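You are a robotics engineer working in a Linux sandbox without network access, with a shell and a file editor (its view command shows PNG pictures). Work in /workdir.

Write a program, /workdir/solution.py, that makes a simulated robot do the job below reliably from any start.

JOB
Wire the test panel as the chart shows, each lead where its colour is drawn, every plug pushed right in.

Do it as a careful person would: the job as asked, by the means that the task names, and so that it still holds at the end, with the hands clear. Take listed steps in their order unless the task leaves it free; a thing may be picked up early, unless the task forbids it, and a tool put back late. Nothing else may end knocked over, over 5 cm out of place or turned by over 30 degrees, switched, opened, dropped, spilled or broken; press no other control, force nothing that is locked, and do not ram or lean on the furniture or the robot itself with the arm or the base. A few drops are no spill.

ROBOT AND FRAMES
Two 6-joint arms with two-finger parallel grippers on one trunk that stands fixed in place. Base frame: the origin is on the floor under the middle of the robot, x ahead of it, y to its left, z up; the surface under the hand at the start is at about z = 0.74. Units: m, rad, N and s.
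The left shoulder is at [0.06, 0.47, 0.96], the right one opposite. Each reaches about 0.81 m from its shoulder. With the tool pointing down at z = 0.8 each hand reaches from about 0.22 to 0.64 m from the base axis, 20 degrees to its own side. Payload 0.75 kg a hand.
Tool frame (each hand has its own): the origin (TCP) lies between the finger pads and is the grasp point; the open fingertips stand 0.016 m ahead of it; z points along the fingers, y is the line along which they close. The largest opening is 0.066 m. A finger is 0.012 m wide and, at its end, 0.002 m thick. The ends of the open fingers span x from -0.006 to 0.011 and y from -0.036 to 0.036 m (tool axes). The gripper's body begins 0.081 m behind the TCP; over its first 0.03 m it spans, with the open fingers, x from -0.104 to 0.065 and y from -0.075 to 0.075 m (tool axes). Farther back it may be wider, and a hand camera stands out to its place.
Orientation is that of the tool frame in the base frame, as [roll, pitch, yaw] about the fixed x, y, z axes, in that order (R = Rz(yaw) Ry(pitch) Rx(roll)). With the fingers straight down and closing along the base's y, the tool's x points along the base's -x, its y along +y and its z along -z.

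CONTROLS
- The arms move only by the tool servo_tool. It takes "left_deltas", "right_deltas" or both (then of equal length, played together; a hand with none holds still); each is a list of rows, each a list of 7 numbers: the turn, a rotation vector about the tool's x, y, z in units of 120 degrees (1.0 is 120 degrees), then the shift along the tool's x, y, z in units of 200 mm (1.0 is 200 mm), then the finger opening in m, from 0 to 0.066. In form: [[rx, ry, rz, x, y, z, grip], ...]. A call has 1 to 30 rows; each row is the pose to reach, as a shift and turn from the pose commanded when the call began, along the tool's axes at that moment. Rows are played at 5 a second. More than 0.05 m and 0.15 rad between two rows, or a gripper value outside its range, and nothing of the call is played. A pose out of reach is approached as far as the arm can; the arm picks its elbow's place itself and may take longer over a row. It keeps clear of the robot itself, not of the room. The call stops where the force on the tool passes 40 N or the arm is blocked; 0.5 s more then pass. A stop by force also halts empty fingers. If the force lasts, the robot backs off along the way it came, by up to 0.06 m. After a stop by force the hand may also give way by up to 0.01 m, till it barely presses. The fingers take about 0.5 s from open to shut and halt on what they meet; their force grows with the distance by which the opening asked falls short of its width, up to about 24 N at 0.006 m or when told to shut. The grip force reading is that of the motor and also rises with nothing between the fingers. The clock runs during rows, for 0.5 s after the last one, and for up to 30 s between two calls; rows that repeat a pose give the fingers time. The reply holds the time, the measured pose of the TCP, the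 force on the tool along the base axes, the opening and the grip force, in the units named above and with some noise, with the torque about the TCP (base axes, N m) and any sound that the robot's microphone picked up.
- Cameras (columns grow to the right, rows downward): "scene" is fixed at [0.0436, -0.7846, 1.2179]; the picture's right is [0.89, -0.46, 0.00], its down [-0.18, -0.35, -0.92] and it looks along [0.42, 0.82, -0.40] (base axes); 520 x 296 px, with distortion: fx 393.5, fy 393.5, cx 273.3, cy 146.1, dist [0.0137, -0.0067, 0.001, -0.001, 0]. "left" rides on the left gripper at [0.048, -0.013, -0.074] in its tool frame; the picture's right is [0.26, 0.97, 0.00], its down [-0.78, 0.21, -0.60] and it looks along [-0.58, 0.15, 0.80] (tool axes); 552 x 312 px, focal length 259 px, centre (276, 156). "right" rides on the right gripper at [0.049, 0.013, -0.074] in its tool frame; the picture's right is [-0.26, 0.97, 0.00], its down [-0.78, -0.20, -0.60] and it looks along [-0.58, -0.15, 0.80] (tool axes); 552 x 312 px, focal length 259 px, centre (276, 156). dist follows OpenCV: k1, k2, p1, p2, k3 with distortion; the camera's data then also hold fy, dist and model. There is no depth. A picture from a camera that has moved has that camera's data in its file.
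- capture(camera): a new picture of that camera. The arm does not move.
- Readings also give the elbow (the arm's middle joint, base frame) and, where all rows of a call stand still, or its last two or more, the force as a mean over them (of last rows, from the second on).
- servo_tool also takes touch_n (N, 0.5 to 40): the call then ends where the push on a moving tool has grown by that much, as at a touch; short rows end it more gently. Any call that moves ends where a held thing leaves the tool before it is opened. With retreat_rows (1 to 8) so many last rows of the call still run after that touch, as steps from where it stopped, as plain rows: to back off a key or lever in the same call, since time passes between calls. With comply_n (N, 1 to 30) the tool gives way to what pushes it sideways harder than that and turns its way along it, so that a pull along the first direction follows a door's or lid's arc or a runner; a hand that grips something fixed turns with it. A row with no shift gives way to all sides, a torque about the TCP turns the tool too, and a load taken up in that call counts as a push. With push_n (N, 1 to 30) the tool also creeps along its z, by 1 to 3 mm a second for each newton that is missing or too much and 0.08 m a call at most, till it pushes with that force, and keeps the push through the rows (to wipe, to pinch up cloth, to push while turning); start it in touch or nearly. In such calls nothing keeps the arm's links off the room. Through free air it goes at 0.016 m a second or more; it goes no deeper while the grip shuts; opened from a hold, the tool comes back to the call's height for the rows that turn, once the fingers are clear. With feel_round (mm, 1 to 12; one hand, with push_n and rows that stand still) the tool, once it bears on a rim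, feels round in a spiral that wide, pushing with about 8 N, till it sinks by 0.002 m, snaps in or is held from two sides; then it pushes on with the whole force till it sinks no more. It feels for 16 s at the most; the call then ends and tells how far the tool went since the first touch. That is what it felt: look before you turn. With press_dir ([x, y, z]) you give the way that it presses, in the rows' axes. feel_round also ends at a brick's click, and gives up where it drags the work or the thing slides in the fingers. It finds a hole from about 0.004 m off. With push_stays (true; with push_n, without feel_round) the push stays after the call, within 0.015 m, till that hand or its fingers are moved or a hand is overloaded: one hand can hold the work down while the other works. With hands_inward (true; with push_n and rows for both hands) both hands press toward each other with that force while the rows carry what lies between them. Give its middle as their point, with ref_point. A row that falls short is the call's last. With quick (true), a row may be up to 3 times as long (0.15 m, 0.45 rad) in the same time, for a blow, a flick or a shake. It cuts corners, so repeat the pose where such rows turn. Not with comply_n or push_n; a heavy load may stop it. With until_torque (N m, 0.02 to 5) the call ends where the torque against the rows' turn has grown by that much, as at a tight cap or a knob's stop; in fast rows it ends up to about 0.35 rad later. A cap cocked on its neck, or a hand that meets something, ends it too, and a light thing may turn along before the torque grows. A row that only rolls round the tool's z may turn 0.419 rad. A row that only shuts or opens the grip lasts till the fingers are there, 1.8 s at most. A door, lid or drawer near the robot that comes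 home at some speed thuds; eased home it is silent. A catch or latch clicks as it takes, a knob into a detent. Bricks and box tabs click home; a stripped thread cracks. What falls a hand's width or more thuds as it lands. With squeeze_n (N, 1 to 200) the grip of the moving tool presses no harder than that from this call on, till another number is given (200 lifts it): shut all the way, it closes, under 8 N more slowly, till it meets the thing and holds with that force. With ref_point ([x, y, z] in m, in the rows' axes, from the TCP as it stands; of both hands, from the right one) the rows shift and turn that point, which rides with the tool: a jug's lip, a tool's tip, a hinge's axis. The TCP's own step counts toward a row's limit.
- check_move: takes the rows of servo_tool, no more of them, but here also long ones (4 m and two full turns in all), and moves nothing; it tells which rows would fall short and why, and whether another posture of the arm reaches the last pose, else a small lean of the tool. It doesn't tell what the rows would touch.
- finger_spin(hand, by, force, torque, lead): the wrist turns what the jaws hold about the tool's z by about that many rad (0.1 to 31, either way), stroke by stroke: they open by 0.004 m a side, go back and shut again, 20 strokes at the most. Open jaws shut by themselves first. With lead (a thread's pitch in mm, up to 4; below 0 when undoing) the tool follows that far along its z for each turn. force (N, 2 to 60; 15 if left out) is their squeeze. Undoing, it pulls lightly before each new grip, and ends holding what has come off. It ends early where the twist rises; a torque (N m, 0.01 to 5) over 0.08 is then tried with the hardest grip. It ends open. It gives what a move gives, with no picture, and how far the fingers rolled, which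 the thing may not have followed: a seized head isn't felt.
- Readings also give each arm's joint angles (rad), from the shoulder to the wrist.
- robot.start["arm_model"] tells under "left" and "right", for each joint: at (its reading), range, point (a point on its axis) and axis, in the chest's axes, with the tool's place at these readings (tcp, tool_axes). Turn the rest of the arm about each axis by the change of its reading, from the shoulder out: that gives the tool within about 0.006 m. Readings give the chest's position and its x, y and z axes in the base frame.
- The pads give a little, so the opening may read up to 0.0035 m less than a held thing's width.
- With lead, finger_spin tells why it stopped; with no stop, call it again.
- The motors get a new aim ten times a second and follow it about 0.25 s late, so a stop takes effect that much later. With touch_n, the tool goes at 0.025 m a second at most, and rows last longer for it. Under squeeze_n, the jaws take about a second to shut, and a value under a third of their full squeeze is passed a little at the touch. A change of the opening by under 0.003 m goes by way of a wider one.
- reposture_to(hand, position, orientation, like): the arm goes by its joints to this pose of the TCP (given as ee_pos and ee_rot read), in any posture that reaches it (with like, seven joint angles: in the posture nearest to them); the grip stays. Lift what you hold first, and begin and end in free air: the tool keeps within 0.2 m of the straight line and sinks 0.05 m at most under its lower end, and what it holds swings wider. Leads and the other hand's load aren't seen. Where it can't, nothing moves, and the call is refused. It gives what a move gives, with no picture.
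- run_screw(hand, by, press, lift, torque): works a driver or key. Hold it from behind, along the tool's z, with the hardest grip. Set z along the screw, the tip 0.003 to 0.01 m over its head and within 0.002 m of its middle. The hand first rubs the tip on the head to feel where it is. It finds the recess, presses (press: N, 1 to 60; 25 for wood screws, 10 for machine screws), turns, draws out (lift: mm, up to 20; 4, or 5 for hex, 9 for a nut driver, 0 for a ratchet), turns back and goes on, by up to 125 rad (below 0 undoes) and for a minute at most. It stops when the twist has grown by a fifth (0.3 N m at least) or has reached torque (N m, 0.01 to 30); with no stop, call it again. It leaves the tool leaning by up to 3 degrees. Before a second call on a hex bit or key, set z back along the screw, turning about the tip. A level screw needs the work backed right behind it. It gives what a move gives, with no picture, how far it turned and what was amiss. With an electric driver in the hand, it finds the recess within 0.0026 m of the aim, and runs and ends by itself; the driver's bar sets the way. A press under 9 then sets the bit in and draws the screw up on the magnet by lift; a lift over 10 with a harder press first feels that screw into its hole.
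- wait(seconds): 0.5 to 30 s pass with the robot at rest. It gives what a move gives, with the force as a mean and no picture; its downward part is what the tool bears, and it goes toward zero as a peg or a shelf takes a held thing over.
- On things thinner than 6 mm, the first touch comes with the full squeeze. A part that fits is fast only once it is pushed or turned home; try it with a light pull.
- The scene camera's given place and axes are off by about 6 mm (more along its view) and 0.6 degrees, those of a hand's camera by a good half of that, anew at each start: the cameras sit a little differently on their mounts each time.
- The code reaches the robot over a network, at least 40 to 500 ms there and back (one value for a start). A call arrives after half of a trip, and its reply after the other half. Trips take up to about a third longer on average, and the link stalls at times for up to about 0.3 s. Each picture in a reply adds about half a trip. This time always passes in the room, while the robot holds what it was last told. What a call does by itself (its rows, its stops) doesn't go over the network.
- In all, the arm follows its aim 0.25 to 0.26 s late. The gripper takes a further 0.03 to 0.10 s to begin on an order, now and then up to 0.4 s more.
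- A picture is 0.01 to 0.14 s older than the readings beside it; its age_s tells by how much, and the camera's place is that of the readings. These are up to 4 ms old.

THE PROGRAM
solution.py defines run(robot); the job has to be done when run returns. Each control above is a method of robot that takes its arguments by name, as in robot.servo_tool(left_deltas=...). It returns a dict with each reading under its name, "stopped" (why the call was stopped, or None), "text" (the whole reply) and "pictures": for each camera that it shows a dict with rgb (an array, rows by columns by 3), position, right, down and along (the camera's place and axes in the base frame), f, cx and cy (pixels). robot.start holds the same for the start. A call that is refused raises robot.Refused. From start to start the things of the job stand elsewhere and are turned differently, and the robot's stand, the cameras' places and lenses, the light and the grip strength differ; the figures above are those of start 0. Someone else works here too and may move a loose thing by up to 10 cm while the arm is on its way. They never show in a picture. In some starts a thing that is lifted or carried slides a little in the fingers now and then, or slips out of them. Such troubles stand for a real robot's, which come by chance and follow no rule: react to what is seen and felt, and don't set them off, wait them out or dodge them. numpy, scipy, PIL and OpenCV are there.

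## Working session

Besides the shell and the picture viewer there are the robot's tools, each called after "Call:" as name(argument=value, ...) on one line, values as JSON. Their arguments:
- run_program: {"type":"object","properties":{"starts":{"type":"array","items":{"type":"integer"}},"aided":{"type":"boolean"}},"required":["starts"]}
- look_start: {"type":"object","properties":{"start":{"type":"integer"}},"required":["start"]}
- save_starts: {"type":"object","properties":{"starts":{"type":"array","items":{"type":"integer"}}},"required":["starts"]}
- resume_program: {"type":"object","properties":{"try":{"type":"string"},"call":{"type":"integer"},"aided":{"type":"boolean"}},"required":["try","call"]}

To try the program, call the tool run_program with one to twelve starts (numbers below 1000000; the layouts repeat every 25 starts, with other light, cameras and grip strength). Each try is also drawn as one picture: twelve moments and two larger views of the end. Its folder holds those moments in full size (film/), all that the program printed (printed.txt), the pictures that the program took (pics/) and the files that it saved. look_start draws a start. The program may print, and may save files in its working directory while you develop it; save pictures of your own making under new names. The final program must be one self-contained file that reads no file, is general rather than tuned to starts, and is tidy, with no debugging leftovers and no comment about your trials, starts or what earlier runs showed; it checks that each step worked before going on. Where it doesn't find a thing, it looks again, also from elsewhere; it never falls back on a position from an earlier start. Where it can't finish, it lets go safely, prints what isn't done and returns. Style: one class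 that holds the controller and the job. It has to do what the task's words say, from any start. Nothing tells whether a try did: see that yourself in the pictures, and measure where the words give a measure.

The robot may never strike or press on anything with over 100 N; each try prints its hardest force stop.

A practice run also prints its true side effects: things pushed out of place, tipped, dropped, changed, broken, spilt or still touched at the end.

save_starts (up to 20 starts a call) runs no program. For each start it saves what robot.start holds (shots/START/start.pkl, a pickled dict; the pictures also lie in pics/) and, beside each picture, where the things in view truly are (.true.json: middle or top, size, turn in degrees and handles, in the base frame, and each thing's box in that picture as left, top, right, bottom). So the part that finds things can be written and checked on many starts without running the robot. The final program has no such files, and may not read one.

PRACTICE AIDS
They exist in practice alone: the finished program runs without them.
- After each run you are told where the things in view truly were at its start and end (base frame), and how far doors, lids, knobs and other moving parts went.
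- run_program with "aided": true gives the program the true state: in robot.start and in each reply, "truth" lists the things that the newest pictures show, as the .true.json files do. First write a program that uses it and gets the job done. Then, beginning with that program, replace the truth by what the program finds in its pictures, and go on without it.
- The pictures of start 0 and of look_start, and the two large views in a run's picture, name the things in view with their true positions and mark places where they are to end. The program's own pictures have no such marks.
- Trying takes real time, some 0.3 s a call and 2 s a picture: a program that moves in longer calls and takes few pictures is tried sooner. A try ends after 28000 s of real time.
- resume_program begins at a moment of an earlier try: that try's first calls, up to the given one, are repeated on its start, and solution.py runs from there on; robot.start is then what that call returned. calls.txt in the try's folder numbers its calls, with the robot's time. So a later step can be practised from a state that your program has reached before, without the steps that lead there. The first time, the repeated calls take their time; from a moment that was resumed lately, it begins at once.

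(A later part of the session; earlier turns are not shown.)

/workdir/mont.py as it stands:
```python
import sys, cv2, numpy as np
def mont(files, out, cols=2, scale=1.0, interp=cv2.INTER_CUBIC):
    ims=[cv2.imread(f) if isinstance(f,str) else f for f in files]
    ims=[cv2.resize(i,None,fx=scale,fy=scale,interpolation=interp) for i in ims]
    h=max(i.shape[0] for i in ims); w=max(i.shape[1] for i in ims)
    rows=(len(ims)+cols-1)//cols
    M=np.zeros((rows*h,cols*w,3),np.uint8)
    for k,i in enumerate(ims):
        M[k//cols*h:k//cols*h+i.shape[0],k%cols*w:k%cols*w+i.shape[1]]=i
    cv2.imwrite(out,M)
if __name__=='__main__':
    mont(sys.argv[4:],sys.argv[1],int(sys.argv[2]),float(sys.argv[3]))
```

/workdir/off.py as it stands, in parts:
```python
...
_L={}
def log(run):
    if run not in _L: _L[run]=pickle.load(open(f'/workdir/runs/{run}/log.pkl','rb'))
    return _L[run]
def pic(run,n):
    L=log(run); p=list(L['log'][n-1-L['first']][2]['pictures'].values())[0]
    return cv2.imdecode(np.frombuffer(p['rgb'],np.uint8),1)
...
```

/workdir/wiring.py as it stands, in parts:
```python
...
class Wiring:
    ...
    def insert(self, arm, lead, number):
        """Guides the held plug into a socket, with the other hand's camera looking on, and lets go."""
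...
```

```bash
cd /workdir; cat off.py; tail -32 runs/045_start34/notes.txt; python off.py 045_start34 2 1.3 783-788
```

```text
"""offline replay of a logged try with the present code"""
import pickle, sys, numpy as np, cv2, base64
class Done(Exception): pass
class Replay:
    offline=True
    class Refused(Exception): pass
    def __init__(s, run, at=None):
        s.d=pickle.load(open(f'/workdir/runs/{run}/log.pkl','rb')); s.start=s.d['start']; s.i=0 if at is None else at-s.d['first']
    def get(s,i):
        r=dict(s.d['log'][i][2]); r['pictures']={k:{**p,'rgb':cv2.imdecode(np.frombuffer(p['rgb'],np.uint8),1)[...,::-1]} for k,p in r['pictures'].items()}; return r
    def __getattr__(s,name):
        def f(**a):
            if s.i>=len(s.d['log']): raise Done('end')
            n,b,r=s.d['log'][s.i]
            if n!=name: raise Done(f'diverged at {s.i+s.d["first"]+1}: {name} vs {n}')
            s.i+=1
            if isinstance(r,tuple): raise s.Refused(*r)
            return s.get(s.i-1)
        return f
def load(run, at=None, exp=None):
    G={}; exec(compile(open('/workdir/wiring.py').read(),'wiring.py','exec'),G); exec(compile(open('/workdir/dev/harness.py').read(),'dev/harness.py','exec'),G)
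    exec(compile(open('/workdir/dev/lib1.py').read(),'dev/lib1.py','exec'),G)
    if exp: exec(compile(open(f'/workdir/dev/{exp}.py').read(),f'dev/{exp}.py','exec'),G)
    r=Replay(run,at); d=G['Dev'](r)
    if at is not None and at in r.d['states']:
        d.load(base64.b64encode(r.d['states'][at]))
        j=r.i-1
        while j>=0 and (r.d['log'][j][0]=='capture' or isinstance(r.d['log'][j][2],tuple)): j-=1
        if j>=0: d.reply=r.get(j)
    elif r.d['blob']: d.load(r.d['blob'])
    return d,G

from types import SimpleNamespace
from mont import mont
_L={}
def log(run):
    if run not in _L: _L[run]=pickle.load(open(f'/workdir/runs/{run}/log.pkl','rb'))
    return _L[run]
def pic(run,n):
    L=log(run); p=list(L['log'][n-1-L['first']][2]['pictures'].values())[0]
    return cv2.imdecode(np.frombuffer(p['rgb'],np.uint8),1)
def captures(run):
    L=log(run); return [(i+1+L['first'],e[1]['camera']) for i,e in enumerate(L['log']) if e[0]=='capture']
def view(run,n,d=None):
    v=SimpleNamespace(**log(run)['meta'][n]); v.rgb=np.ascontiguousarray(pic(run,n)[...,::-1],dtype=np.float32); v.grey=v.rgb.mean(2); v.smooth=cv2.GaussianBlur(v.rgb,(0,0),0.7); v.number=n; v.misfit=None
    if d: v.fingers=d.finger_mask(v).astype(np.float32)
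    return v
def show(run,ns,cols=3,scale=1.0,out='/workdir/v/a.png'):
    ims=[]
    for n in ns:
        im=pic(run,n).copy(); cv2.putText(im,str(n),(4,16),0,0.55,(0,255,255),2); ims.append(im)
    mont(ims,out,cols,scale)
def draw_plug(d,v,p,half=None,scale=4,gamma=1.0):
    uv,n,w=d.outline(v,p.tip,p.axis); c=d.project(v,p.tip+0.026*p.axis)
    half=half or int(0.034*v.f/np.linalg.norm(p.tip-v.position))
    M=np.array([[scale,0,(half-c[0])*scale],[0,scale,(half-c[1])*scale]]); s=2*half*scale
    im=cv2.warpAffine((255*(v.rgb[...,::-1]/255)**gamma).astype(np.uint8),M,(s,s),flags=cv2.INTER_CUBIC)
    for q,k in zip(uv,w): cv2.circle(im,tuple(np.round(M@np.r_[q,1]).astype(int).tolist()),2,(255,0,255) if k>0 else (0,255,255),-1)
    cv2.circle(im,tuple(np.round(M@np.r_[d.project(v,p.tip),1]).astype(int).tolist()),2,(0,0,255),-1)
    return im
if __name__=='__main__':
    run=sys.argv[1]
    if len(sys.argv)==2: print(captures(run))
    else:
        ns=[]
        for a in sys.argv[4:]:
            if '-' in a:
                lo,hi=map(int,a.split('-')); ns+=[n for n,c in captures(run) if lo<=n<=hi]
            else: ns.append(int(a))
        show(run,ns,int(sys.argv[2]),float(sys.argv[3]))
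 755  1670   206 skim [-3.7 2.3 -0.5] [6.1, 14.4, -2.5]
 756  1671   212 skim [-8.4 -7 -0.2] [3.9, 14.1, -2.1]
 757  1673   218 skim [15.6 -5 -0.3] [-5.8, -12.3, 4.7]
 758  1674   222 skim [5.5 14.7 -0.1] [-2.0, -5.6, -0.2]
 759  1676   229 skim [-15.4 5.5 -0.1] [6.7, 15.5, -2.5]
 760  1678   234 skim [-14.1 -13.3 -0.3] [4.3, 16.6, -3.6]
 761  1680   239 skim [16.2 -5.1 -0.4] [-6.7, -11.7, 4.8]
 762  1681   245 skim [16.3 9.6 -0.1] [-4.5, -14.1, 4.5]
 763  1683   252 skim [-7.5 9.2 -0.1] [8.2, 14.9, -0.8]
 764  1684   255 swept
 766  1685   261 fix right 9 10 [-0.3299 -0.6051 0.1011] [-0.0058 -0.0282 0.0392] 0.3243
 767  1685   264 fix left 11 11 [-0.4585 -0.0421 -0.628] [0.0251 0.0439 -0.0179] 0.1537
 767  1685   264 hold right [30.8 -0.1 28.6] 58.96 [0.6112] 0.9328 was [30.8 -0.1 29.2] 59.15 0.9843 0.6876
 767  1685   264 hold left [25.5 -0 30.3] 49.84 [0.5498] 0.9427 was [25.6 -0.2 29.9] 49.63 0.9268 0.572
 767  1685   264 stereo [31.3 0.1 27.8] 60.94 [0.5471 0.3949] moved [0.5496 0.2037 -1.379]
 773  1693   284 hover [0.9 2.1 5.8] 0.7894 1.25
 774  1695   289 dip [-0.5 0.6 -3.6] [-4.4, -11.3, 3.4]
 776  1696   295 fix right 5 5 [-0.2638 -0.7135 0.1093] [0.1103 -0.0825 -0.0426] 0.1207
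 776  1696   295 hold right [31.4 -0.1 27.6] 61.12 [0.5577] 0.9608 was [31.3 0.1 27.8] 60.94 0.942 0.06368
 776  1696   295 push 0 [0.1 0.6 -4.3] [-2.8, -3.1, 6.1]
 777  1698   301 push 3 [-0.3 1 -10.8] [-2.1, -1.7, 8.4]
 778  1700   306 REPLY heard: snap
 778  1700   306 push 7 [-0.3 0.6 -15.9] [-6.1, -9.6, 15.1]
 779  1701   310 push 11 [-0.2 0.5 -15.9] [-0.8, -3.2, 11.5]
 783  1705   327 fix right 6 6 [-0.019 -0.712 -0.4235] [0.0536 -0.0379 0.1345] 0.2947
 783  1705   327 SEAT 9 True 0.5 16.41 16.41
 784  1705   331 fix left 13 13 [-0.5536 0.2015 -0.2839] [-0.0306 0.0066 0.0104] 0.1917
 784  1705   331 SEAT 9 True -1.75 13.26 13.04
 784  1705   331 withdraw right 1 1 [-0.0525 -0.0031 0.0291] [0.1682 0.0104 -0.9857]
 786  1710   358 PANEL MOVED [-0.0249 -0.0159 0 0.1682] 10
 786  1710   358 fix right 10 10 [-0.2495 -0.2166 -0.3712] [0.0465 -0.1072 0.0334] 0.1761
 787  1710   363 fix left 11 13 [-0.4226 -0.0414 -0.2074] [0.1144 0.0563 0.066] 0.3225
```

View /workdir/v/a.png

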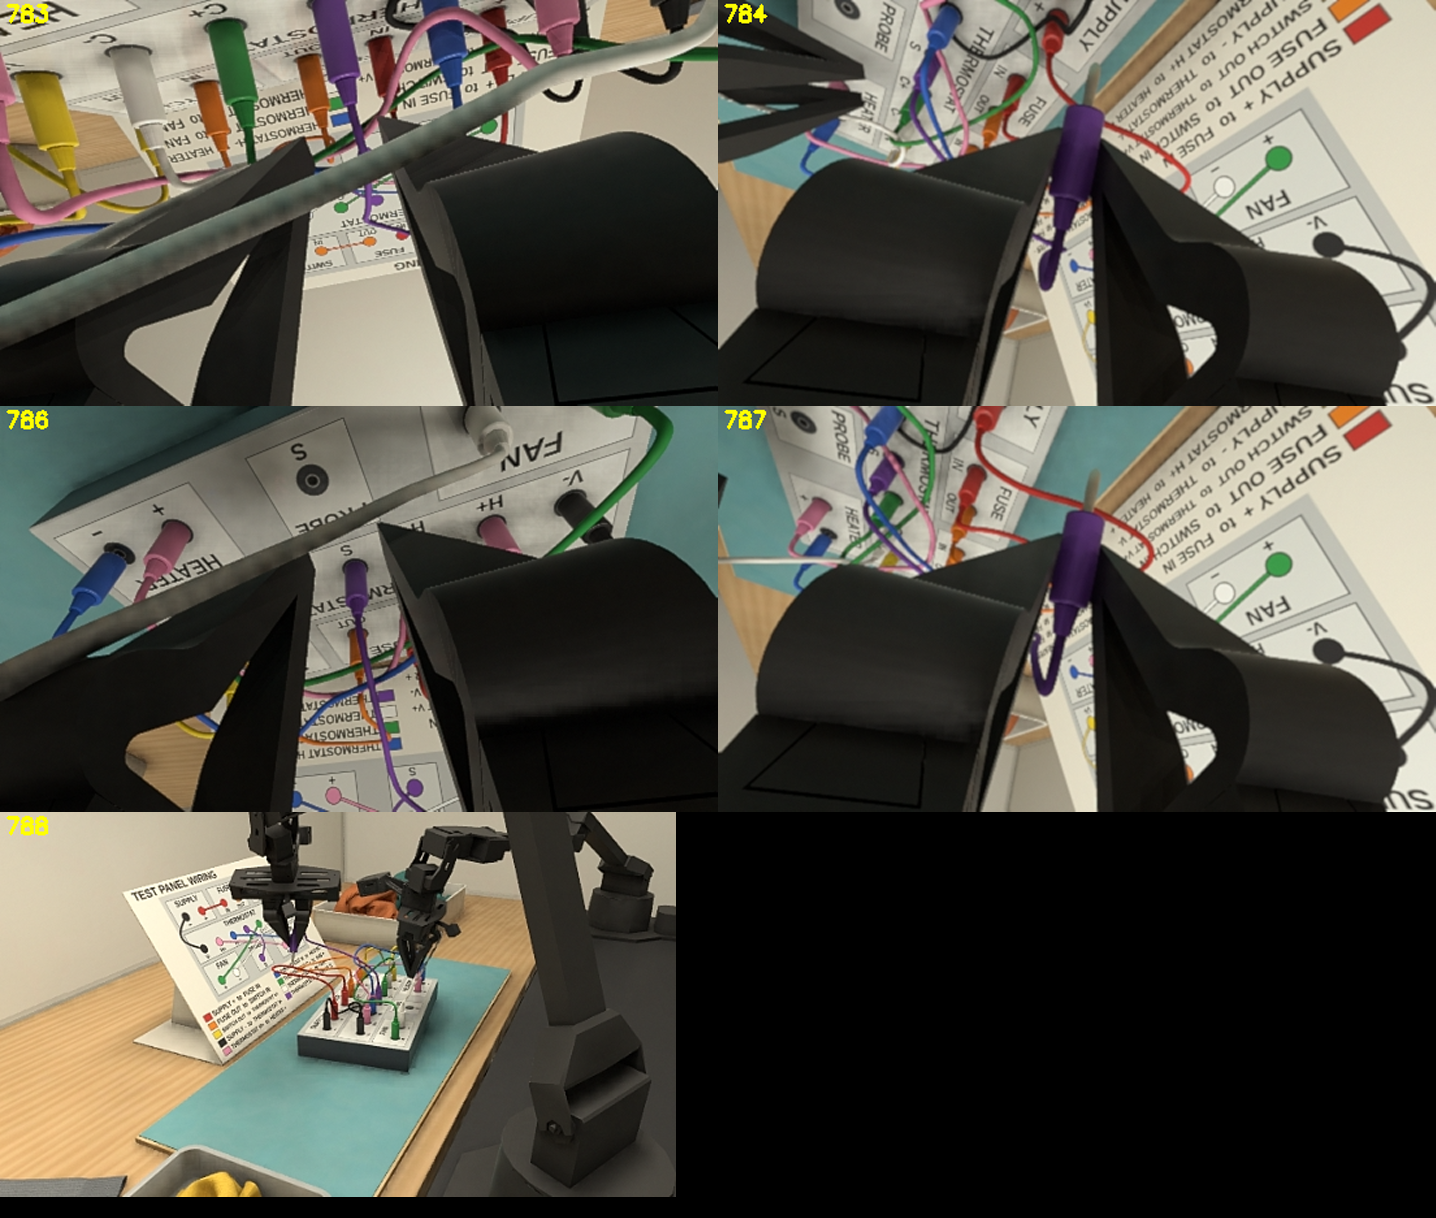

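```bash
cd /workdir; cat pushes.py; python pushes.py 042 | cut -c1-200 | tail -70; head -5 runs/042_start27/calls.txt | cut -c1-400; ls runs/042_start27
```

```text
"""pushes.py RUN: push sequences that needed more than 7 N or ended shallow"""
import sys,glob,re,collections
C=collections.Counter(); fin=[]
for f in sorted(glob.glob(f'/workdir/runs/{sys.argv[1]}_start*/notes.txt')):
    s=re.search(r'start(\d+)',f).group(1); cur=[]; 
    for l in open(f):
        w=l.split()
        if len(w)<4 or not w[0].isdigit(): continue
        t=' '.join(w[3:])
        if w[3]=='insert': name=f'{s}/{w[4]}{w[5][0]}'
        if w[3]=='hover': cur=[]; at=None
        if w[3]=='push':
            v=[float(x) for x in re.findall(r'\[([^]]*)\]',t)[0].split()]; cur.append('%s:%.1f'%(w[4],v[2])+('(%.0f)'%(v[0]**2+v[1]**2)**.5 if v[0]**2+v[1]**2>3 else ''))
            if at=='?': at=int(w[4])
            last=v[2]
        if 'heard: snap' in t: cur.append('S'); at='?'
        if w[3]=='withdraw' and cur:
            C[at]+=1; fin.append(round(last*2)/2)
            if (at or 99)>7 or last>-15.2: print(w[0],name,' '.join(cur))
            cur=[]
print(C,sorted(collections.Counter(fin).items()))
96 27/0l 0:-8.5 3:-13.0 S 7:-15.2 11:-15.1
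224 27/2r 0:-7.8 3:-11.9 S 7:-15.0 11:-14.8
277 27/3l 0:-7.9 3:-9.7(2) 7:-11.4 S 11:-15.7
594 27/16l 0:-9.6 3:-12.8 S 7:-15.2 11:-15.1
745 27/15l 0:-9.6 3:-12.1 S 7:-14.6(2) 11:-14.7(2)
372 28/6r 0:-5.1(2) 3:-9.6 7:-12.4 S 11:-16.1
427 28/7l 0:-5.2(2) 3:-9.2 7:-10.6 S 11:-16.1
495 28/8l 0:-5.5(3) 3:-8.8(2) 7:-8.6(4) S 11:-16.0
673 28/11l 0:-6.3(3) 3:-9.5 7:-11.7(2) S 11:-17.1
771 28/10l 0:-8.3 3:-10.8 7:-13.4 S 11:-14.0
793 28/13r 0:-5.3(3) 3:-9.9(2) 7:-9.8(2) S 11:-16.4
246 31/6r 0:-7.7 3:-11.4 7:-12.0(2) S 11:-16.5
313 31/12l 0:-6.8 3:-10.0 7:-12.1 S 11:-16.9
510 31/10r 0:-3.6 S 3:-11.7 7:-13.0 11:-13.0
328 33/2r 0:-5.1(3) 3:-9.1(2) 7:-9.9(3) S 11:-15.6
592 33/8l 0:-7.2 3:-10.6 7:-11.0 S 11:-15.7
258 34/2r 0:-5.5(3) 3:-9.7(3) 7:-10.0 S 11:-17.5
597 34/7r 0:-6.4 3:-10.2 7:-10.0(3) S 11:-17.1
673 34/8r 0:-7.7 3:-11.5 7:-13.2 S 11:-14.5
918 34/15l 0:-4.5(2) 3:-6.0(4) 7:-6.4(4)
341 37/5r 0:-8.5 3:-10.2 S 7:-14.5 11:-14.6
515 37/11l 0:-7.9 3:-10.0 S 7:-15.0 11:-15.0
604 37/17r 0:-8.8 S 3:-13.9(2) 7:-15.0 11:-15.1
663 37/10l 0:-8.2 3:-11.3 7:-13.4(4) S 11:-15.5(2)
379 39/12l 0:-4.9(3) 3:-9.2(2) 7:-10.5(2) S 11:-15.9(3)
432 39/7l 0:-8.9 3:-11.6 7:-13.6 S 11:-16.1
509 39/11l 0:-6.5 3:-9.1 S 7:-13.7 11:-13.7
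795 39/10r 0:-6.9(2) 3:-7.6(2) 7:-10.4(6) 11:-14.4(5) 14:-14.7(5)
1099 39/10r 0:-8.3 3:-10.8 7:-12.9 11:-13.9 S 14:-15.2
99 41/0l 0:-9.1 3:-11.6 7:-10.9(2) S 11:-16.7
249 41/2r 0:-4.9(5) 3:-7.7(4) 7:-9.8(4) 11:-9.6(5) 14:-10.0(4)
348 41/3l 0:-5.1 3:-10.4 7:-10.4 11:-12.3(2) S 14:-16.6
425 41/5r 0:-5.3 3:-9.4 7:-10.8(2) S 11:-16.0
518 41/14l 0:-9.1 3:-11.8 7:-10.4 S 11:-18.5
838 41/8r 0:-9.0 3:-11.2 7:-13.6 11:-14.6(2) S 14:-15.2
212 43/1l 0:-8.2 S 3:-14.2 7:-14.9 11:-14.9
357 43/5r 0:-9.5 3:-10.7(2) 7:-11.2(2) S 11:-16.5
513 43/13l 0:-9.5 S 3:-14.1 7:-15.1 11:-15.1
653 43/17l 0:-9.2 S 3:-14.5 7:-15.0 11:-14.9
724 43/15l 0:-8.6 3:-10.8 S 7:-15.0 11:-14.9
99 46/1l 0:-8.9 3:-13.0 S 7:-15.1 11:-15.0
142 46/2l 0:-9.3 3:-11.0 S 7:-14.6 11:-14.7
191 46/0l 0:-9.4 S 3:-13.2 7:-14.7 11:-14.7
232 46/6l 0:-9.1 3:-12.4 S 7:-14.7 11:-14.8
283 46/3l 0:-10.2 S 3:-14.7 7:-14.8 11:-15.1
375 46/12l 0:-10.0 3:-11.1 S 7:-15.2 11:-15.1
593 46/11l 0:-9.7 3:-12.4 S 7:-14.8 11:-14.9
884 46/9l 0:-9.0 3:-10.7 S 7:-15.0 11:-15.1
215 47/3l 0:-9.1 3:-10.3 7:-10.5(2) S 11:-15.9
567 47/11l 0:-7.6 3:-7.6 7:-8.6 S 11:-16.3
636 47/10l 0:-4.7(3) 3:-9.1(2) 7:-10.4 S 11:-15.9
100 48/1l 0:-8.8 3:-12.4 S 7:-14.7 11:-14.8
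123 48/2r 0:-5.3(2) 3:-10.8(2) 7:-9.2(2) S 11:-16.1
177 48/3l 0:-7.2 3:-9.2(2) 7:-11.3(2) S 11:-15.8
245 48/0l 0:-9.6 S 3:-14.5 7:-15.1 11:-15.1
332 48/12l 0:-9.0 3:-10.7 S 7:-15.0 11:-15.0
397 48/14l 0:-9.9 3:-13.1 S 7:-15.0 11:-15.1
519 48/10r 0:-7.9 3:-11.1 S 7:-14.9 11:-14.9
589 48/8r 0:-9.2 3:-12.1 7:-13.8 S 11:-15.3
606 48/17l 0:-8.9 3:-10.8 S 7:-14.9 11:-14.9
Counter({7: 137, 3: 48, 11: 27, None: 3, 14: 3}) [(-18.5, 1), (-18.0, 1), (-17.5, 4), (-17.0, 6), (-16.5, 35), (-16.0, 69), (-15.5, 62), (-15.0, 29), (-14.5, 6), (-14.0, 1), (-13.5, 1), (-13.0, 1), (-
1 2.6 s servo_tool
2 5.2 s servo_tool
3 5.7 s capture
4 8.6 s servo_tool
5 9.1 s capture
calls.txt
film
film.png
log.pkl
notes.txt
pics
printed.txt
solution.py
```

```bash
cd /workdir; sed -n 598,790p wiring.py; sed -n 912,1007p wiring.py
```

```text
    def place_view(self, view, points, uv, spread, start=None):
        """Shifts a picture's camera so that known points fall on their pixels."""
        shift, prior = np.zeros(6) if start is None else start, np.linalg.inv(spread)
        for softness in (4.0, 2.0, 1.0, 0.5, 0.4, 0.4):
            base = self.project(view, points, shift)
            jacobian = np.stack([(self.project(view, points, shift + d) - base).ravel() / 1e-5
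                                 for d in np.eye(6) * 1e-5], axis=1)
            gaps = np.linalg.norm(uv - base, axis=1)
            weights = np.repeat(1 / (1 + (gaps / softness) ** 2) ** 2, 2) / (0.6 * softness) ** 2
            information = jacobian.T * weights @ jacobian + prior
            shift += np.linalg.solve(information,
                                     jacobian.T * weights @ (uv - base).ravel() - prior @ shift)
        view.position, view.axes = view.position + shift[:3], turn(shift[3:]) @ view.axes
        return shift, np.linalg.inv(information), gaps < 0.9

    def face_points(self):
        x, y = np.meshgrid(*(np.arange(-half, half, TEXEL) for half in FACE), indexing="ij")
        return np.stack([x, y, np.zeros_like(x)], axis=-1)

    def learn_texture(self, views):
        """Joins the pictures to a flat map of the panel's print, and picks marks on it."""
        points = self.on_panel(self.face_points())
        layers, weights = [], []
        for view in views:
            uv = self.project(view, points)
            flat = sample(view.grey, uv)
            free = cv2.erode((self.inside(view, uv) & (sample(
                self.finger_mask(view).astype(np.float32), uv) == 0)).astype(np.uint8), np.ones((9, 9)))
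            paper = cv2.GaussianBlur(cv2.morphologyEx(flat, cv2.MORPH_CLOSE, np.ones((41, 41))), (0, 0), 6)
            layers.append(flat / (paper + 1))
            sight = view.position - points
            weights.append(free * (sight[..., 2] / np.linalg.norm(sight, axis=2) ** 3) ** 2)
        layers, weights = np.array(layers), np.array(weights)
        order = layers.argsort(axis=0)
        share = np.take_along_axis(weights, order, 0).cumsum(axis=0)
        median = np.take_along_axis(np.take_along_axis(layers, order, 0),
                                    (share >= share[-1] / 2).argmax(axis=0)[None], 0)
        weights = weights * np.exp(-((layers - median) / 0.25) ** 2)
        total = weights.sum(axis=0)
        self.texture = np.where(total > 0, (layers * weights).sum(axis=0) / (total + 1e-12),
                                1).astype(np.float32)
        usable = cv2.erode((total > 0).astype(np.uint8), np.ones((37, 37)), borderValue=0)
        for socket in SOCKETS:
            cv2.circle(usable, tuple(int(v) for v in ((socket[:2] + FACE) / TEXEL)[::-1]), 24, 0, -1)
        corners = cv2.goodFeaturesToTrack(cv2.GaussianBlur(self.texture, (0, 0), 1.5), 70, 0.04, 20,
                                          mask=usable, blockSize=17)[:, 0, ::-1]
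        self.marks = np.vstack([SOCKETS, np.c_[corners * TEXEL - FACE, np.zeros(len(corners))]])

    def match_marks(self, view, reach):
        """Finds the panel's marks within some pixels of where they are expected."""
        height, width = view.grey.shape
        corners = np.array([[0, 0], [0.05, 0], [0.05, 0.05], [0, 0.05]])
        centre = np.clip(((self.on_level(view, [width / 2, height / 8], self.panel[2])[0]
                           - self.panel[:3]) @ about_z(self.panel[3]))[:2], -FACE, FACE)
        local = (self.on_panel(np.c_[corners + centre, np.zeros(4)]) - view.position) @ view.axes
        plane = np.c_[(local[1] - local[0]) / 0.05, (local[3] - local[0]) / 0.05, local[0]]
        plane = plane @ [[0, TEXEL, -FACE[0] - centre[0]], [TEXEL, 0, -FACE[1] - centre[1]], [0, 0, 1]]
        lens = np.array([[3 * view.f, 0, 3 * view.centre[0] + 1], [0, 3 * view.f, 3 * view.centre[1] + 1],
                         [0, 0, 1]])
        drawn = cv2.warpPerspective(self.texture, lens @ plane, (3 * width, 3 * height), borderValue=1)
        drawn = cv2.GaussianBlur(cv2.resize(drawn, (width, height), interpolation=cv2.INTER_AREA), (0, 0), 0.8)
        grey = cv2.GaussianBlur(view.grey, (0, 0), 0.6)
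        covered = self.finger_mask(view)
        points, places = [], []
        for number, point in enumerate(self.on_panel(self.marks)):
            sight = view.position - point
            depth = -sight @ view.axes[:, 2]
            if number in self.seated or depth < 0.04 or sight[2] < 0.2 * np.linalg.norm(sight):
                continue
            uv = self.project(view, point)
            box = self.project(view, point + 0.009 * np.array([[1, 0, 0], [0, 1, 0], [0.7, 0.7, 0], [0.7, -0.7, 0]]))
            a, b = np.clip(np.abs(box - uv).max(axis=0), 5, 26).astype(int)
            u, v = np.round(uv).astype(int)
            if not (a < u < width - a - 1 and b < v < height - b - 1) \
                    or covered[v - b:v + b + 1, u - a:u + a + 1].mean() > 0.1:
                continue
            left, top = max(u - a - reach, 0), max(v - b - reach, 0)
            score = cv2.matchTemplate(grey[top:v + b + reach + 1, left:u + a + reach + 1],
                                      drawn[v - b:v + b + 1, u - a:u + a + 1], cv2.TM_CCOEFF_NORMED)
            _, best, _, (i, j) = cv2.minMaxLoc(score)
            if best > 0.72 and 0 < i < score.shape[1] - 1 and 0 < j < score.shape[0] - 1:
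                patch = score[j - 1:j + 2, i - 1:i + 2]
                slope = np.array([patch[1, 2] - patch[1, 0], patch[2, 1] - patch[0, 1]]) / 2
                cross = (patch[2, 2] + patch[0, 0] - patch[0, 2] - patch[2, 0]) / 4
                bend = np.array([[patch[1, 2] + patch[1, 0] - 2 * best, cross],
                                 [cross, patch[2, 1] + patch[0, 1] - 2 * best]]) - 1e-4 * np.eye(2)
                fine = np.clip(-np.linalg.solve(bend, slope), -1, 1)
                points.append(point)
                places.append(uv + [left + i + a - u, top + j + b - v] + fine)
        return np.array(points).reshape(-1, 3), np.array(places).reshape(-1, 2)

    def fix_on_panel(self, view):
        """Places a picture by the panel's print, and lets the arm's model learn from it."""
        arm = view.arm
        guess = (view.position, view.axes)
        columns = []
        for change in np.diag(CALIBRATION * 1e-3):
            position, axes = self.camera_at(arm, view.q, arm.calibration + change)
            columns.append(np.r_[position - guess[0], turn_of(axes @ guess[1].T)] / change.max())
        jacobian = np.array(columns).T
        spread = jacobian @ arm.spread @ jacobian.T + np.diag([0.0015] * 3 + [0.007] * 3) ** 2
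        points, uv = next(filter(None, (self.agreeing_marks(view, reach, 4 * spread) for reach in (14, 32))), ([], []))
        start = np.r_[view.position - guess[0], turn_of(view.axes @ guess[1].T)]
        view.position, view.axes = guess
        if not len(points):
            return False
        shift, remaining, good = self.place_view(view, points, uv, spread, start)
        if good.sum() < max(3, 0.6 * len(good)):
            view.position, view.axes = guess
            return False
        gain = arm.spread @ jacobian.T @ np.linalg.inv(spread)
        trust = min(1, 12 / (shift @ np.linalg.solve(spread, shift)))
        arm.calibration = arm.calibration + 0.5 * trust * gain @ shift
        arm.spread = arm.spread - 0.3 * trust * gain @ (spread - remaining) @ gain.T
        self.note("fix", arm.name, good.sum(), len(points), 1000 * shift[:3], np.degrees(shift[3:]),
                  np.sqrt(np.mean((self.project(view, points) - uv) ** 2)))
        return True

    def agreeing_marks(self, view, reach, spread):
        """Turns a picture's camera onto the marks found within a reach; gives those that agree, or None."""
        guess = (view.position, view.axes)
        points, uv = self.match_marks(view, reach)
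        gaps = uv - self.project(view, points)
        votes = np.linalg.norm(gaps[:, None] - gaps, axis=2) < 4
        if len(points) >= 4 and votes.sum(axis=1).max() >= 4:
            agreed = votes[votes.sum(axis=1).argmax()]
            ray = unit(self.rays(view, uv[agreed])).mean(axis=0)
            view.axes = turn(np.cross(ray, unit(points[agreed] - view.position).mean(axis=0))) @ view.axes
            self.place_view(view, points, uv, spread)
            points, uv = self.match_marks(view, 4)
            if len(points) >= 4:
                self.place_view(view, points, uv, spread)
                good = np.linalg.norm(self.project(view, points) - uv, axis=1) < 1.2
                if good.sum() >= max(4, 0.55 * len(good)):
                    return points[good], uv[good]
        view.position, view.axes = guess
        return None

    def fix_by_few(self, view):
        """Places a picture as the last one was, corrected by whatever marks it shows."""
        position, axes = self.tool(view.arm)
        offset, mounting = self.camera_mount(view.arm)
        view.position, view.axes = guess = position + axes @ offset, axes @ mounting
        points, uv = self.match_marks(view, 9)
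        if len(points) >= 2:
            good = self.place_view(view, points, uv, np.diag([0.001] * 3 + [0.004] * 3) ** 2)[2]
            self.note("few", view.arm.name, good.sum(), len(good), 1000 * (view.position - guess[0]))
            if good.sum() >= max(2, 0.6 * len(good)):
                return True
        view.position, view.axes = guess
        return False

    def follow_panel(self, view):
        """Searches a picture for the panel, if it should show it well; tells if it has found it moved."""
        marks = self.on_panel(self.marks)
        if (~self.hidden(view, marks + 0.001 * UP) & (unit(view.position - marks)[:, 2] > 0.3)).sum() < 12:
            return False
        cell, old, guess = 4 * TEXEL, self.panel, (view.position, view.axes)
        x, y = np.meshgrid(*(np.arange(-half - 0.14, half + 0.14, cell / 2) for half in FACE), indexing="ij")
        points = self.on_panel(np.stack([x, y, 0 * x], axis=-1))
        seen = ~self.hidden(view, points + 0.001 * UP) & (unit(view.position - points)[..., 2] > 0.25)
        flat = sample(view.grey, self.project(view, points))
        flat /= cv2.morphologyEx(flat, cv2.MORPH_CLOSE, np.ones((21, 21))) + 20

        def detail(image, scale):
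            image = cv2.resize(image, None, fx=scale, fy=scale, interpolation=cv2.INTER_AREA)
            return cv2.GaussianBlur(image, (0, 0), 1) - cv2.GaussianBlur(image, (0, 0), 4)

        flat = detail(flat, 0.5) * cv2.erode(cv2.resize(seen.astype(np.float32), None, fx=0.5, fy=0.5), np.ones((5, 5)))
        pattern, guesses = np.pad(detail(self.texture, 0.25), 20), []
        for yaw in range(-30, 31, 2):
            spin = cv2.getRotationMatrix2D((np.array(pattern.shape[::-1]) - 1) / 2, yaw, 1)
            score = cv2.matchTemplate(flat, cv2.warpAffine(pattern, spin, pattern.shape[::-1]), cv2.TM_CCORR)
            shift = (np.unravel_index(score.argmax(), score.shape) - (np.array(score.shape) - 1) / 2) * cell
            guesses.append((score.max(), np.r_[self.on_panel(np.r_[shift, 0]), old[3] + np.radians(yaw)]))
        found = []
        for _, self.panel in sorted(guesses, key=lambda guess: -guess[0])[:3]:
            match = self.agreeing_marks(view, 14, np.diag([0.004] * 3 + [0.03] * 3) ** 2)
            view.position, view.axes = guess
            if match and len(match[0]) >= 9:
                found.append(((match[0] - self.panel[:3]) @ about_z(self.panel[3]), match[1]))
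        self.panel = old
        if found:
            local, uv = max(found, key=lambda match: len(match[0]))
            self.panel = old + np.insert(least_squares(lambda x: (self.project(
                view, self.on_panel(local, old + np.insert(x, 2, 0))) - uv).ravel(), np.zeros(3)).x, 2, 0)
            self.note("PANEL MOVED", self.panel - old, len(uv))
            if self.fix_on_panel(view):
                return True
        self.panel = old
        return False

    def park(self, arm):
    # ---------------------------------------------------------------------- plugs

    def outline(self, view, tip, axis):
        """Pixels, outward normals and weights of the outline of plugs (the axis points rearward)."""
        along, radius, angle, end, weight = OUTLINE.T
        tip, axis = tip[..., None, :], axis[..., None, :]
        ahead = ((view.position - tip) * axis).sum(axis=-1)
        toward = view.position - tip - ahead[..., None] * axis
        distance = np.linalg.norm(toward, axis=-1)
        toward = toward / distance[..., None]
        aside = np.cross(axis, toward)
        angle = np.where(end == 0, np.sign(angle) * np.arccos(np.minimum(radius / distance, 1)),
                         np.where(end * (ahead - along) > 0, np.pi - angle, angle))[..., None]
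        radial = np.cos(angle) * toward + np.sin(angle) * aside
        points = tip + along[:, None] * axis + radius[:, None] * radial
        tangent = np.where(end[:, None] == 0, axis, np.cross(axis, radial))
        uv = self.project(view, points)
        normals = unit((self.project(view, points + 1e-4 * tangent) - uv)[..., ::-1] * [1, -1] + 1e-9)
        outward = uv - self.project(view, tip + np.clip(along - end, PIN + 0.008, BARREL - 0.008)[:, None] * axis)
        outward = np.where(end[:, None] == 0, self.project(view, points + 1e-4 * radial) - uv, outward)
        normals *= np.sign((normals * outward).sum(axis=-1, keepdims=True))
        past = np.clip(along, PIN, BARREL) - along
        hidden = (past * (ahead - along) > 0) & (np.abs(past) * distance < RADIUS * np.abs(ahead - along))
        return uv, normals, weight * ~hidden * self.inside(view, uv, 2)

    def outline_score(self, view, tip, axis, reach=1.5):
        """How much of such an outline the picture shows, from 0 to 1."""
        uv, normals, weights = self.outline(view, tip, axis)
        step = np.linalg.norm(sample(view.smooth, uv + reach * normals)
                              - sample(view.smooth, uv - reach * normals), axis=-1)
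        return (weights * step / (step + 25)).sum(axis=-1) / OUTLINE[:, 4].sum()

    def fit_plug(self, views, tip, axis, spread):
        """Moves a guessed plug onto the edges in pictures.

        The spread is that of the barrel's middle and of the axis, as a 6 x 6 matrix.
        """
        start = np.r_[tip + MIDDLE * axis, axis]
        prior = np.linalg.inv(spread + 1e-12 * np.eye(6))
        prior[3:, 3:] += 1e4 * np.outer(axis, axis)
        state, steps = start.copy(), np.arange(-6, 6.01, 0.5)
        for softness in (3.0, 2.0, 1.5, 1.0, 0.8, 0.6, 0.6):
            trials = state + np.vstack([np.zeros(6), 1e-5 * np.eye(6)])
            axes = unit(trials[:, 3:])
            information, pull, support = prior.copy(), prior @ (start - state), []
            for view in views:
                uv, normals, weights = self.outline(view, trials[:, :3] - MIDDLE * axes, axes)
                jacobian = ((uv[1:] - uv[0]) * normals[0]).sum(axis=-1).T / 1e-5
                profile = sample(view.smooth, uv[0, :, None] + steps[:, None] * normals[0, :, None])
                slope = np.linalg.norm(profile[:, 2:] - profile[:, :-2], axis=-1)
                peak = (slope[:, 1:-1] >= slope[:, 2:]) & (slope[:, 1:-1] >= slope[:, :-2])
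                merit = peak * np.sqrt(slope[:, 1:-1]) * np.exp(-0.25 * (steps[2:-2] / softness) ** 2)
                best = merit.argmax(axis=1)
                a, b, c = (slope[np.arange(len(best)), best + k] for k in range(3))
                gaps = steps[best + 2] + np.clip(0.25 * (c - a) / (2 * b - a - c + 1e-6), -0.25, 0.25)
                sure = weights[0] * b ** 2 / (b ** 2 + 50) / (1 + (gaps / softness) ** 2) ** 2
                information += jacobian.T * sure @ jacobian / softness ** 2
                pull += jacobian.T @ (sure * gaps) / softness ** 2
                support.append(sure.sum() / OUTLINE[:, 4].sum())
            state += np.linalg.solve(information, pull)
        axis = unit(state[3:])
        return SimpleNamespace(tip=state[:3] - MIDDLE * axis, middle=state[:3], axis=axis,
                               support=np.array(support), spread=np.linalg.inv(information))

    @staticmethod
    def colour_gap(pixels, colour, darkest):
        """How far pixels are from a colour in any light or shade."""
        shade = np.clip(pixels @ colour / (colour @ colour), darkest, 1.25)
        gap = pixels - shade[..., None] * colour
        gap -= np.clip(gap.mean(axis=-1, keepdims=True), 0, 12)
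        return np.sqrt(np.einsum("...k,...k", gap, gap)) / (pixels.max(axis=-1) + 40)

    def likeness(self, view, lead, shaded=True):
        """For each pixel, how much it looks like a lead's colour and unlike the others; white in shade is dark grey."""
        pixels = view.smooth / view.arm.white
        if view.misfit is None:
            view.misfit = {other.sockets: self.colour_gap(pixels, other.colour, 0.33 if other.white else 0.15)
                           for other in self.leads}
        own = self.colour_gap(pixels, lead.colour, 0.18) if shaded and lead.white else view.misfit[lead.sockets]
        rival = np.min([misfit for key, misfit in view.misfit.items() if key != lead.sockets], axis=0)
        like = np.exp(-(own / 0.13) ** 2) / (1 + np.exp(np.clip((own - rival) / 0.02 - 2, -9, 9)))
        return like.astype(np.float32)

    def behind_panel(self, eye, points):
        eye, points = ((p - self.panel[:3]) @ about_z(self.panel[3]) for p in (eye, points))
        share = np.clip(points[..., 2:] / (points[..., 2:] - eye[2] - 1e-9), 0, 1)
        crossing = np.abs(points + share * (eye - points))[..., :2]
        return (points[..., 2] < 0) & (crossing < FACE).all(axis=-1)

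    def hidden(self, view, points):
        """Which points a picture cannot show, being outside it or behind a finger or the panel."""
        uv = self.project(view, points)
        return (~self.inside(view, uv, 2) | (sample(view.fingers, uv) > 0)
                | self.behind_panel(view.position, points))

    @staticmethod
```

```bash
cd /workdir; sed -n 442,461p wiring.py; sed -n 1470,1602p wiring.py; cat > /tmp/seatviews.py <<'E'
import sys,glob,re; sys.path.insert(0,'/workdir')
from off import *
import off
ims=[]; nf=0; n=0
for f in sorted(glob.glob('/workdir/runs/042_start*/notes.txt')):
    run=f.split('/')[-2]; last=None
    for l in open(f):
        w=l.split()
        if len(w)<4 or not w[0].isdigit(): continue
        if w[3]=='insert': k=int(w[4]); hand=w[5][0]
        if w[3]=='push' and w[4]=='0': last=int(w[0])
        if w[3]=='withdraw' and last:
            n+=1; nf+=not log(run)['meta'][last]['fixed']
            if k in (7,8,9,10,11):
                im=pic(run,last).copy(); cv2.putText(im,f'{run[9:]}/{k}{hand} {last}',(4,300),0,0.9,(0,255,255),2); ims.append(im)
            last=None
    off._L.clear()
print(n,nf,len(ims)); mont(ims,'/workdir/v/a.png',7,0.5)
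E
python /tmp/seatviews.py
```

```text
    def hand_view(self, view):
        """The same picture with its camera placed in the tool frame."""
        local = SimpleNamespace(**vars(view))
        local.position, local.axes = self.camera_mount(view.arm)
        return local

    def finger_mask(self, view):
        """The pixels that the fingers may cover."""
        mask = np.zeros(view.grey.shape, np.uint8)
        local = self.hand_view(view)
        body = np.array([[0.011, 0.0, 0.018], [-0.003, 0.0, 0.018], [0.018, 0.019, -0.02],
                         [-0.016, 0.0, -0.02], [0.018, 0.0, -0.02], [-0.022, 0.0, -0.05]])
        base = np.array([[x, y, z] for x in (-0.02, 0.021) for y, z in
                         ((0.0, -0.03), (0.024, -0.028), (0.04, -0.04), (0.04, -0.06), (0.0, -0.06))])
        for side in (-1, 1):
            for part in (body, base):
                uv = self.project(local, (part + [0, view.opening / 2, 0]) * [1, side, 1])
                cv2.fillConvexPoly(mask, cv2.convexHull(np.round(uv).astype(np.int32)), 1)
        return mask > 0

        raise Trouble("there is no room for both hands")

    def within_reach(self, arm, position, axes):
        """The posture for a pose, or for the nearest one toward the shoulder."""
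        for share in np.arange(0, 0.6, 0.015):
            q = self.easy_posture(arm, position + share * (arm.shoulder - position) * [1, 1, 0], axes)
            if q is not None:
                return q
        raise Trouble(f"the {arm.name} arm cannot reach {np.round(position, 3)}")

    def akin(self, arm, q, position, axes):
        """A posture like a given one for a pose, drawn toward the shoulder as need be; else the given one."""
        for share in np.arange(0, 0.6, 0.015):
            for other in self.postures(arm, position + share * (arm.shoulder - position) * [1, 1, 0], axes, 0.03):
                if other[4] * q[4] > 0 and np.abs(other - q).max() < 2.6:
                    return other
        return q

    def shifted(self, arm, q, height, aside=0.0):
        """A posture like a given one, raised to a height and moved to the arm's own side."""
        position, axes = self.tool_at(arm, q)
        return self.akin(arm, q, np.r_[position[0], position[1] + arm.side * aside, max(position[2], height)], axes)

    def blend(self, arm, first, last, count):
        """Postures that turn the wrist's joints evenly while the TCP keeps to a straight line."""
        start, end = self.forward(arm, first)[0], self.forward(arm, last)[0]
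        path = []
        for share in np.arange(1, count) / count:
            q = first + share * (last - first)
            for _ in range(3):
                here = self.forward(arm, q)[0]
                jacobian = np.array([self.forward(arm, q + d)[0] - here for d in 1e-4 * np.eye(6)[:3]]).T / 1e-4
                q[:3] += np.linalg.solve(jacobian.T @ jacobian + 0.001 * np.eye(3),
                                         jacobian.T @ (start + share * (end - start) - here))
                q[2] = max(q[2], 0.5)
            path.append(q)
        return path + [last]

    def route(self, stops):
        """Paths through equally many postures for each hand given, which the hands reach together."""
        arms = [self.arms[hand] for hand in stops]
        paths = {hand: [] for hand in stops}
        firsts = [arm.q for arm in arms]
        for lasts in zip(*stops.values()):
            way = max(max(np.abs(b - a).max() / 0.11,
                          np.linalg.norm(self.forward(arm, b)[0] - self.forward(arm, a)[0]) / 0.03)
                      for arm, a, b in zip(arms, firsts, lasts))
            if way > 0.1 or not paths[arms[0].name]:
                for arm, a, b in zip(arms, firsts, lasts):
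                    paths[arm.name] += self.blend(arm, a, b, int(way) + 1)
                firsts = lasts
        return paths

    def clearance(self, paths):
        """The least room that the hands have on paths, from things high up and from each other."""
        least = 0.06
        for k in range(len(next(iter(paths.values())))):
            poses = [(*self.tool_at(arm, paths[arm.name][k] if arm.name in paths else arm.q), arm.grip)
                     for arm in self.arms.values()]
            least = min([least, self.gap(self.hand_tree(*poses[0]), *poses[1]) - 0.01]
                        + [self.room(*pose)[0] for pose in poses if pose[0][2] > self.panel[2] + 0.1])
        return least

    def travel(self, goals, height=ABOVE):
        """Takes hands up, across at a height over the panel's face, and down to postures."""
        tries = []
        for rise, aside in ((0, 0), (0.03, 0), (0, 0.025), (0.03, 0.04), (0.07, 0), (0.12, 0.02)):
            level = self.panel[2] + height + rise
            paths = self.route({hand: [self.shifted(self.arms[hand], q, level, aside)
                                       for q in (self.arms[hand].q, goal)] + [goal]
                                for hand, goal in goals.items()})
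            tries.append((self.clearance(paths), paths))
            if tries[-1][0] > 0.012:
                break
        for hand in goals:
            self.arms[hand].drift = np.zeros(6)
        self.follow(max(tries, key=lambda trial: trial[0])[1])

    # ------------------------------------------------------------------- grasping

    def holds(self, arm):
        """Tells by the fingers' opening whether an arm still has its plug."""
        if not 0.007 < self.reply[arm.name + "_width"] < 0.0135:
            arm.held = None
        return arm.held is not None

    def hold_tone(self, view, tips, axes, colour):
        """How much of the barrel of plugs, placed in the tool frame, has a colour in a picture."""
        aside = unit(np.cross(axes, view.position - tips))
        spots = np.array(list(product(np.linspace(PIN + 0.002, BARREL - 0.002, 6), (-0.003, 0, 0.003))))
        points = tips[:, None] + spots[:, :1] * axes[:, None] + spots[:, 1:] * aside[:, None]
        pixels = sample(view.smooth, self.project(view, points)) / view.arm.white
        return np.exp(-(self.colour_gap(pixels, colour, 0.15) / 0.13) ** 2).mean(axis=1)

    def fit_hold(self, view, held, swing, slide, depth):
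        """The hold that best fits a picture, among those swung, slid and set deeper from a given one."""
        shares = np.array(list(product(*(np.linspace(-1, 1, count) for count in (7, 25, 5)))))
        angles = np.radians(self.angle_of(held) + swing * shares[:, 0])
        axes = -np.c_[np.sin(angles), 0 * angles, np.cos(angles)]
        along = (PINCH - held.tip) @ held.axis
        tips = (held.tip + along * held.axis + (slide * shares[:, 1:2] - along) * axes
                + depth * shares[:, 2:] * np.cross(axes, [0, 1, 0]))
        local, colour = self.hand_view(view), view.arm.colour
        best = (self.outline_score(local, tips, axes, 1.0) + 0.4 * self.hold_tone(local, tips, axes, colour)
                - 0.02 * np.abs(shares).sum(axis=1)).argmax()
        fit = self.fit_plug([local], tips[best], axes[best], np.diag([0.001, 0.0004, 0.001, 0.035, 0.015, 0.035]) ** 2)
        fit.tone = self.hold_tone(local, fit.tip[None], fit.axis[None], colour)[0]
        fit.merit = fit.support[0] + 0.4 * fit.tone
        return fit

    def check_hold(self, arm, view, doubt=False):
        """Measures how the plug sits between the fingers, if it is in doubt or has shifted."""
        if not self.holds(arm):
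            raise Trouble("a plug is not between the fingers")
        held, local = arm.held, self.hand_view(view)

        def shift(first, second):
            rows = [self.project(local, plug.tip + np.array([[0], [PIN], [BARREL]]) * plug.axis)[:, 1]
                    for plug in (first, second)]
            return np.abs(rows[0] - rows[1]).max()

        fits = [self.fit_hold(view, held, 2, 0.001, 0.0005)]
        if fits[0].merit < 0.85:
            fits.append(self.fit_hold(view, held, 9, 0.006, 0.002))
        if fits[-1].merit < 0.8 and doubt:
            others = [self.fit_hold(view, self.grasped(angle), 12, 0.014, 0.004) for angle in range(15, 166, 25)]
            fits += [fit for fit in others if fit.support[0] > 0.42]
        best = max(fits, key=lambda fit: fit.merit - 0.07 * (fit is not fits[0]))
        fit = min((fit for fit in fits if shift(fit, best) < 3), key=lambda fit: -fit.axis @ held.axis)
        self.note("hold", arm.name, 1000 * fit.tip, self.angle_of(fit), fit.support, fit.tone, "was", 1000 * held.tip, self.angle_of(held), fits[0].merit, shift(fit, held))
        if fit.support[0] > 0.3 and fit.tone > 0.55 and (doubt or shift(fit, held) > 3):
            arm.held = fit

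219 5 61
```

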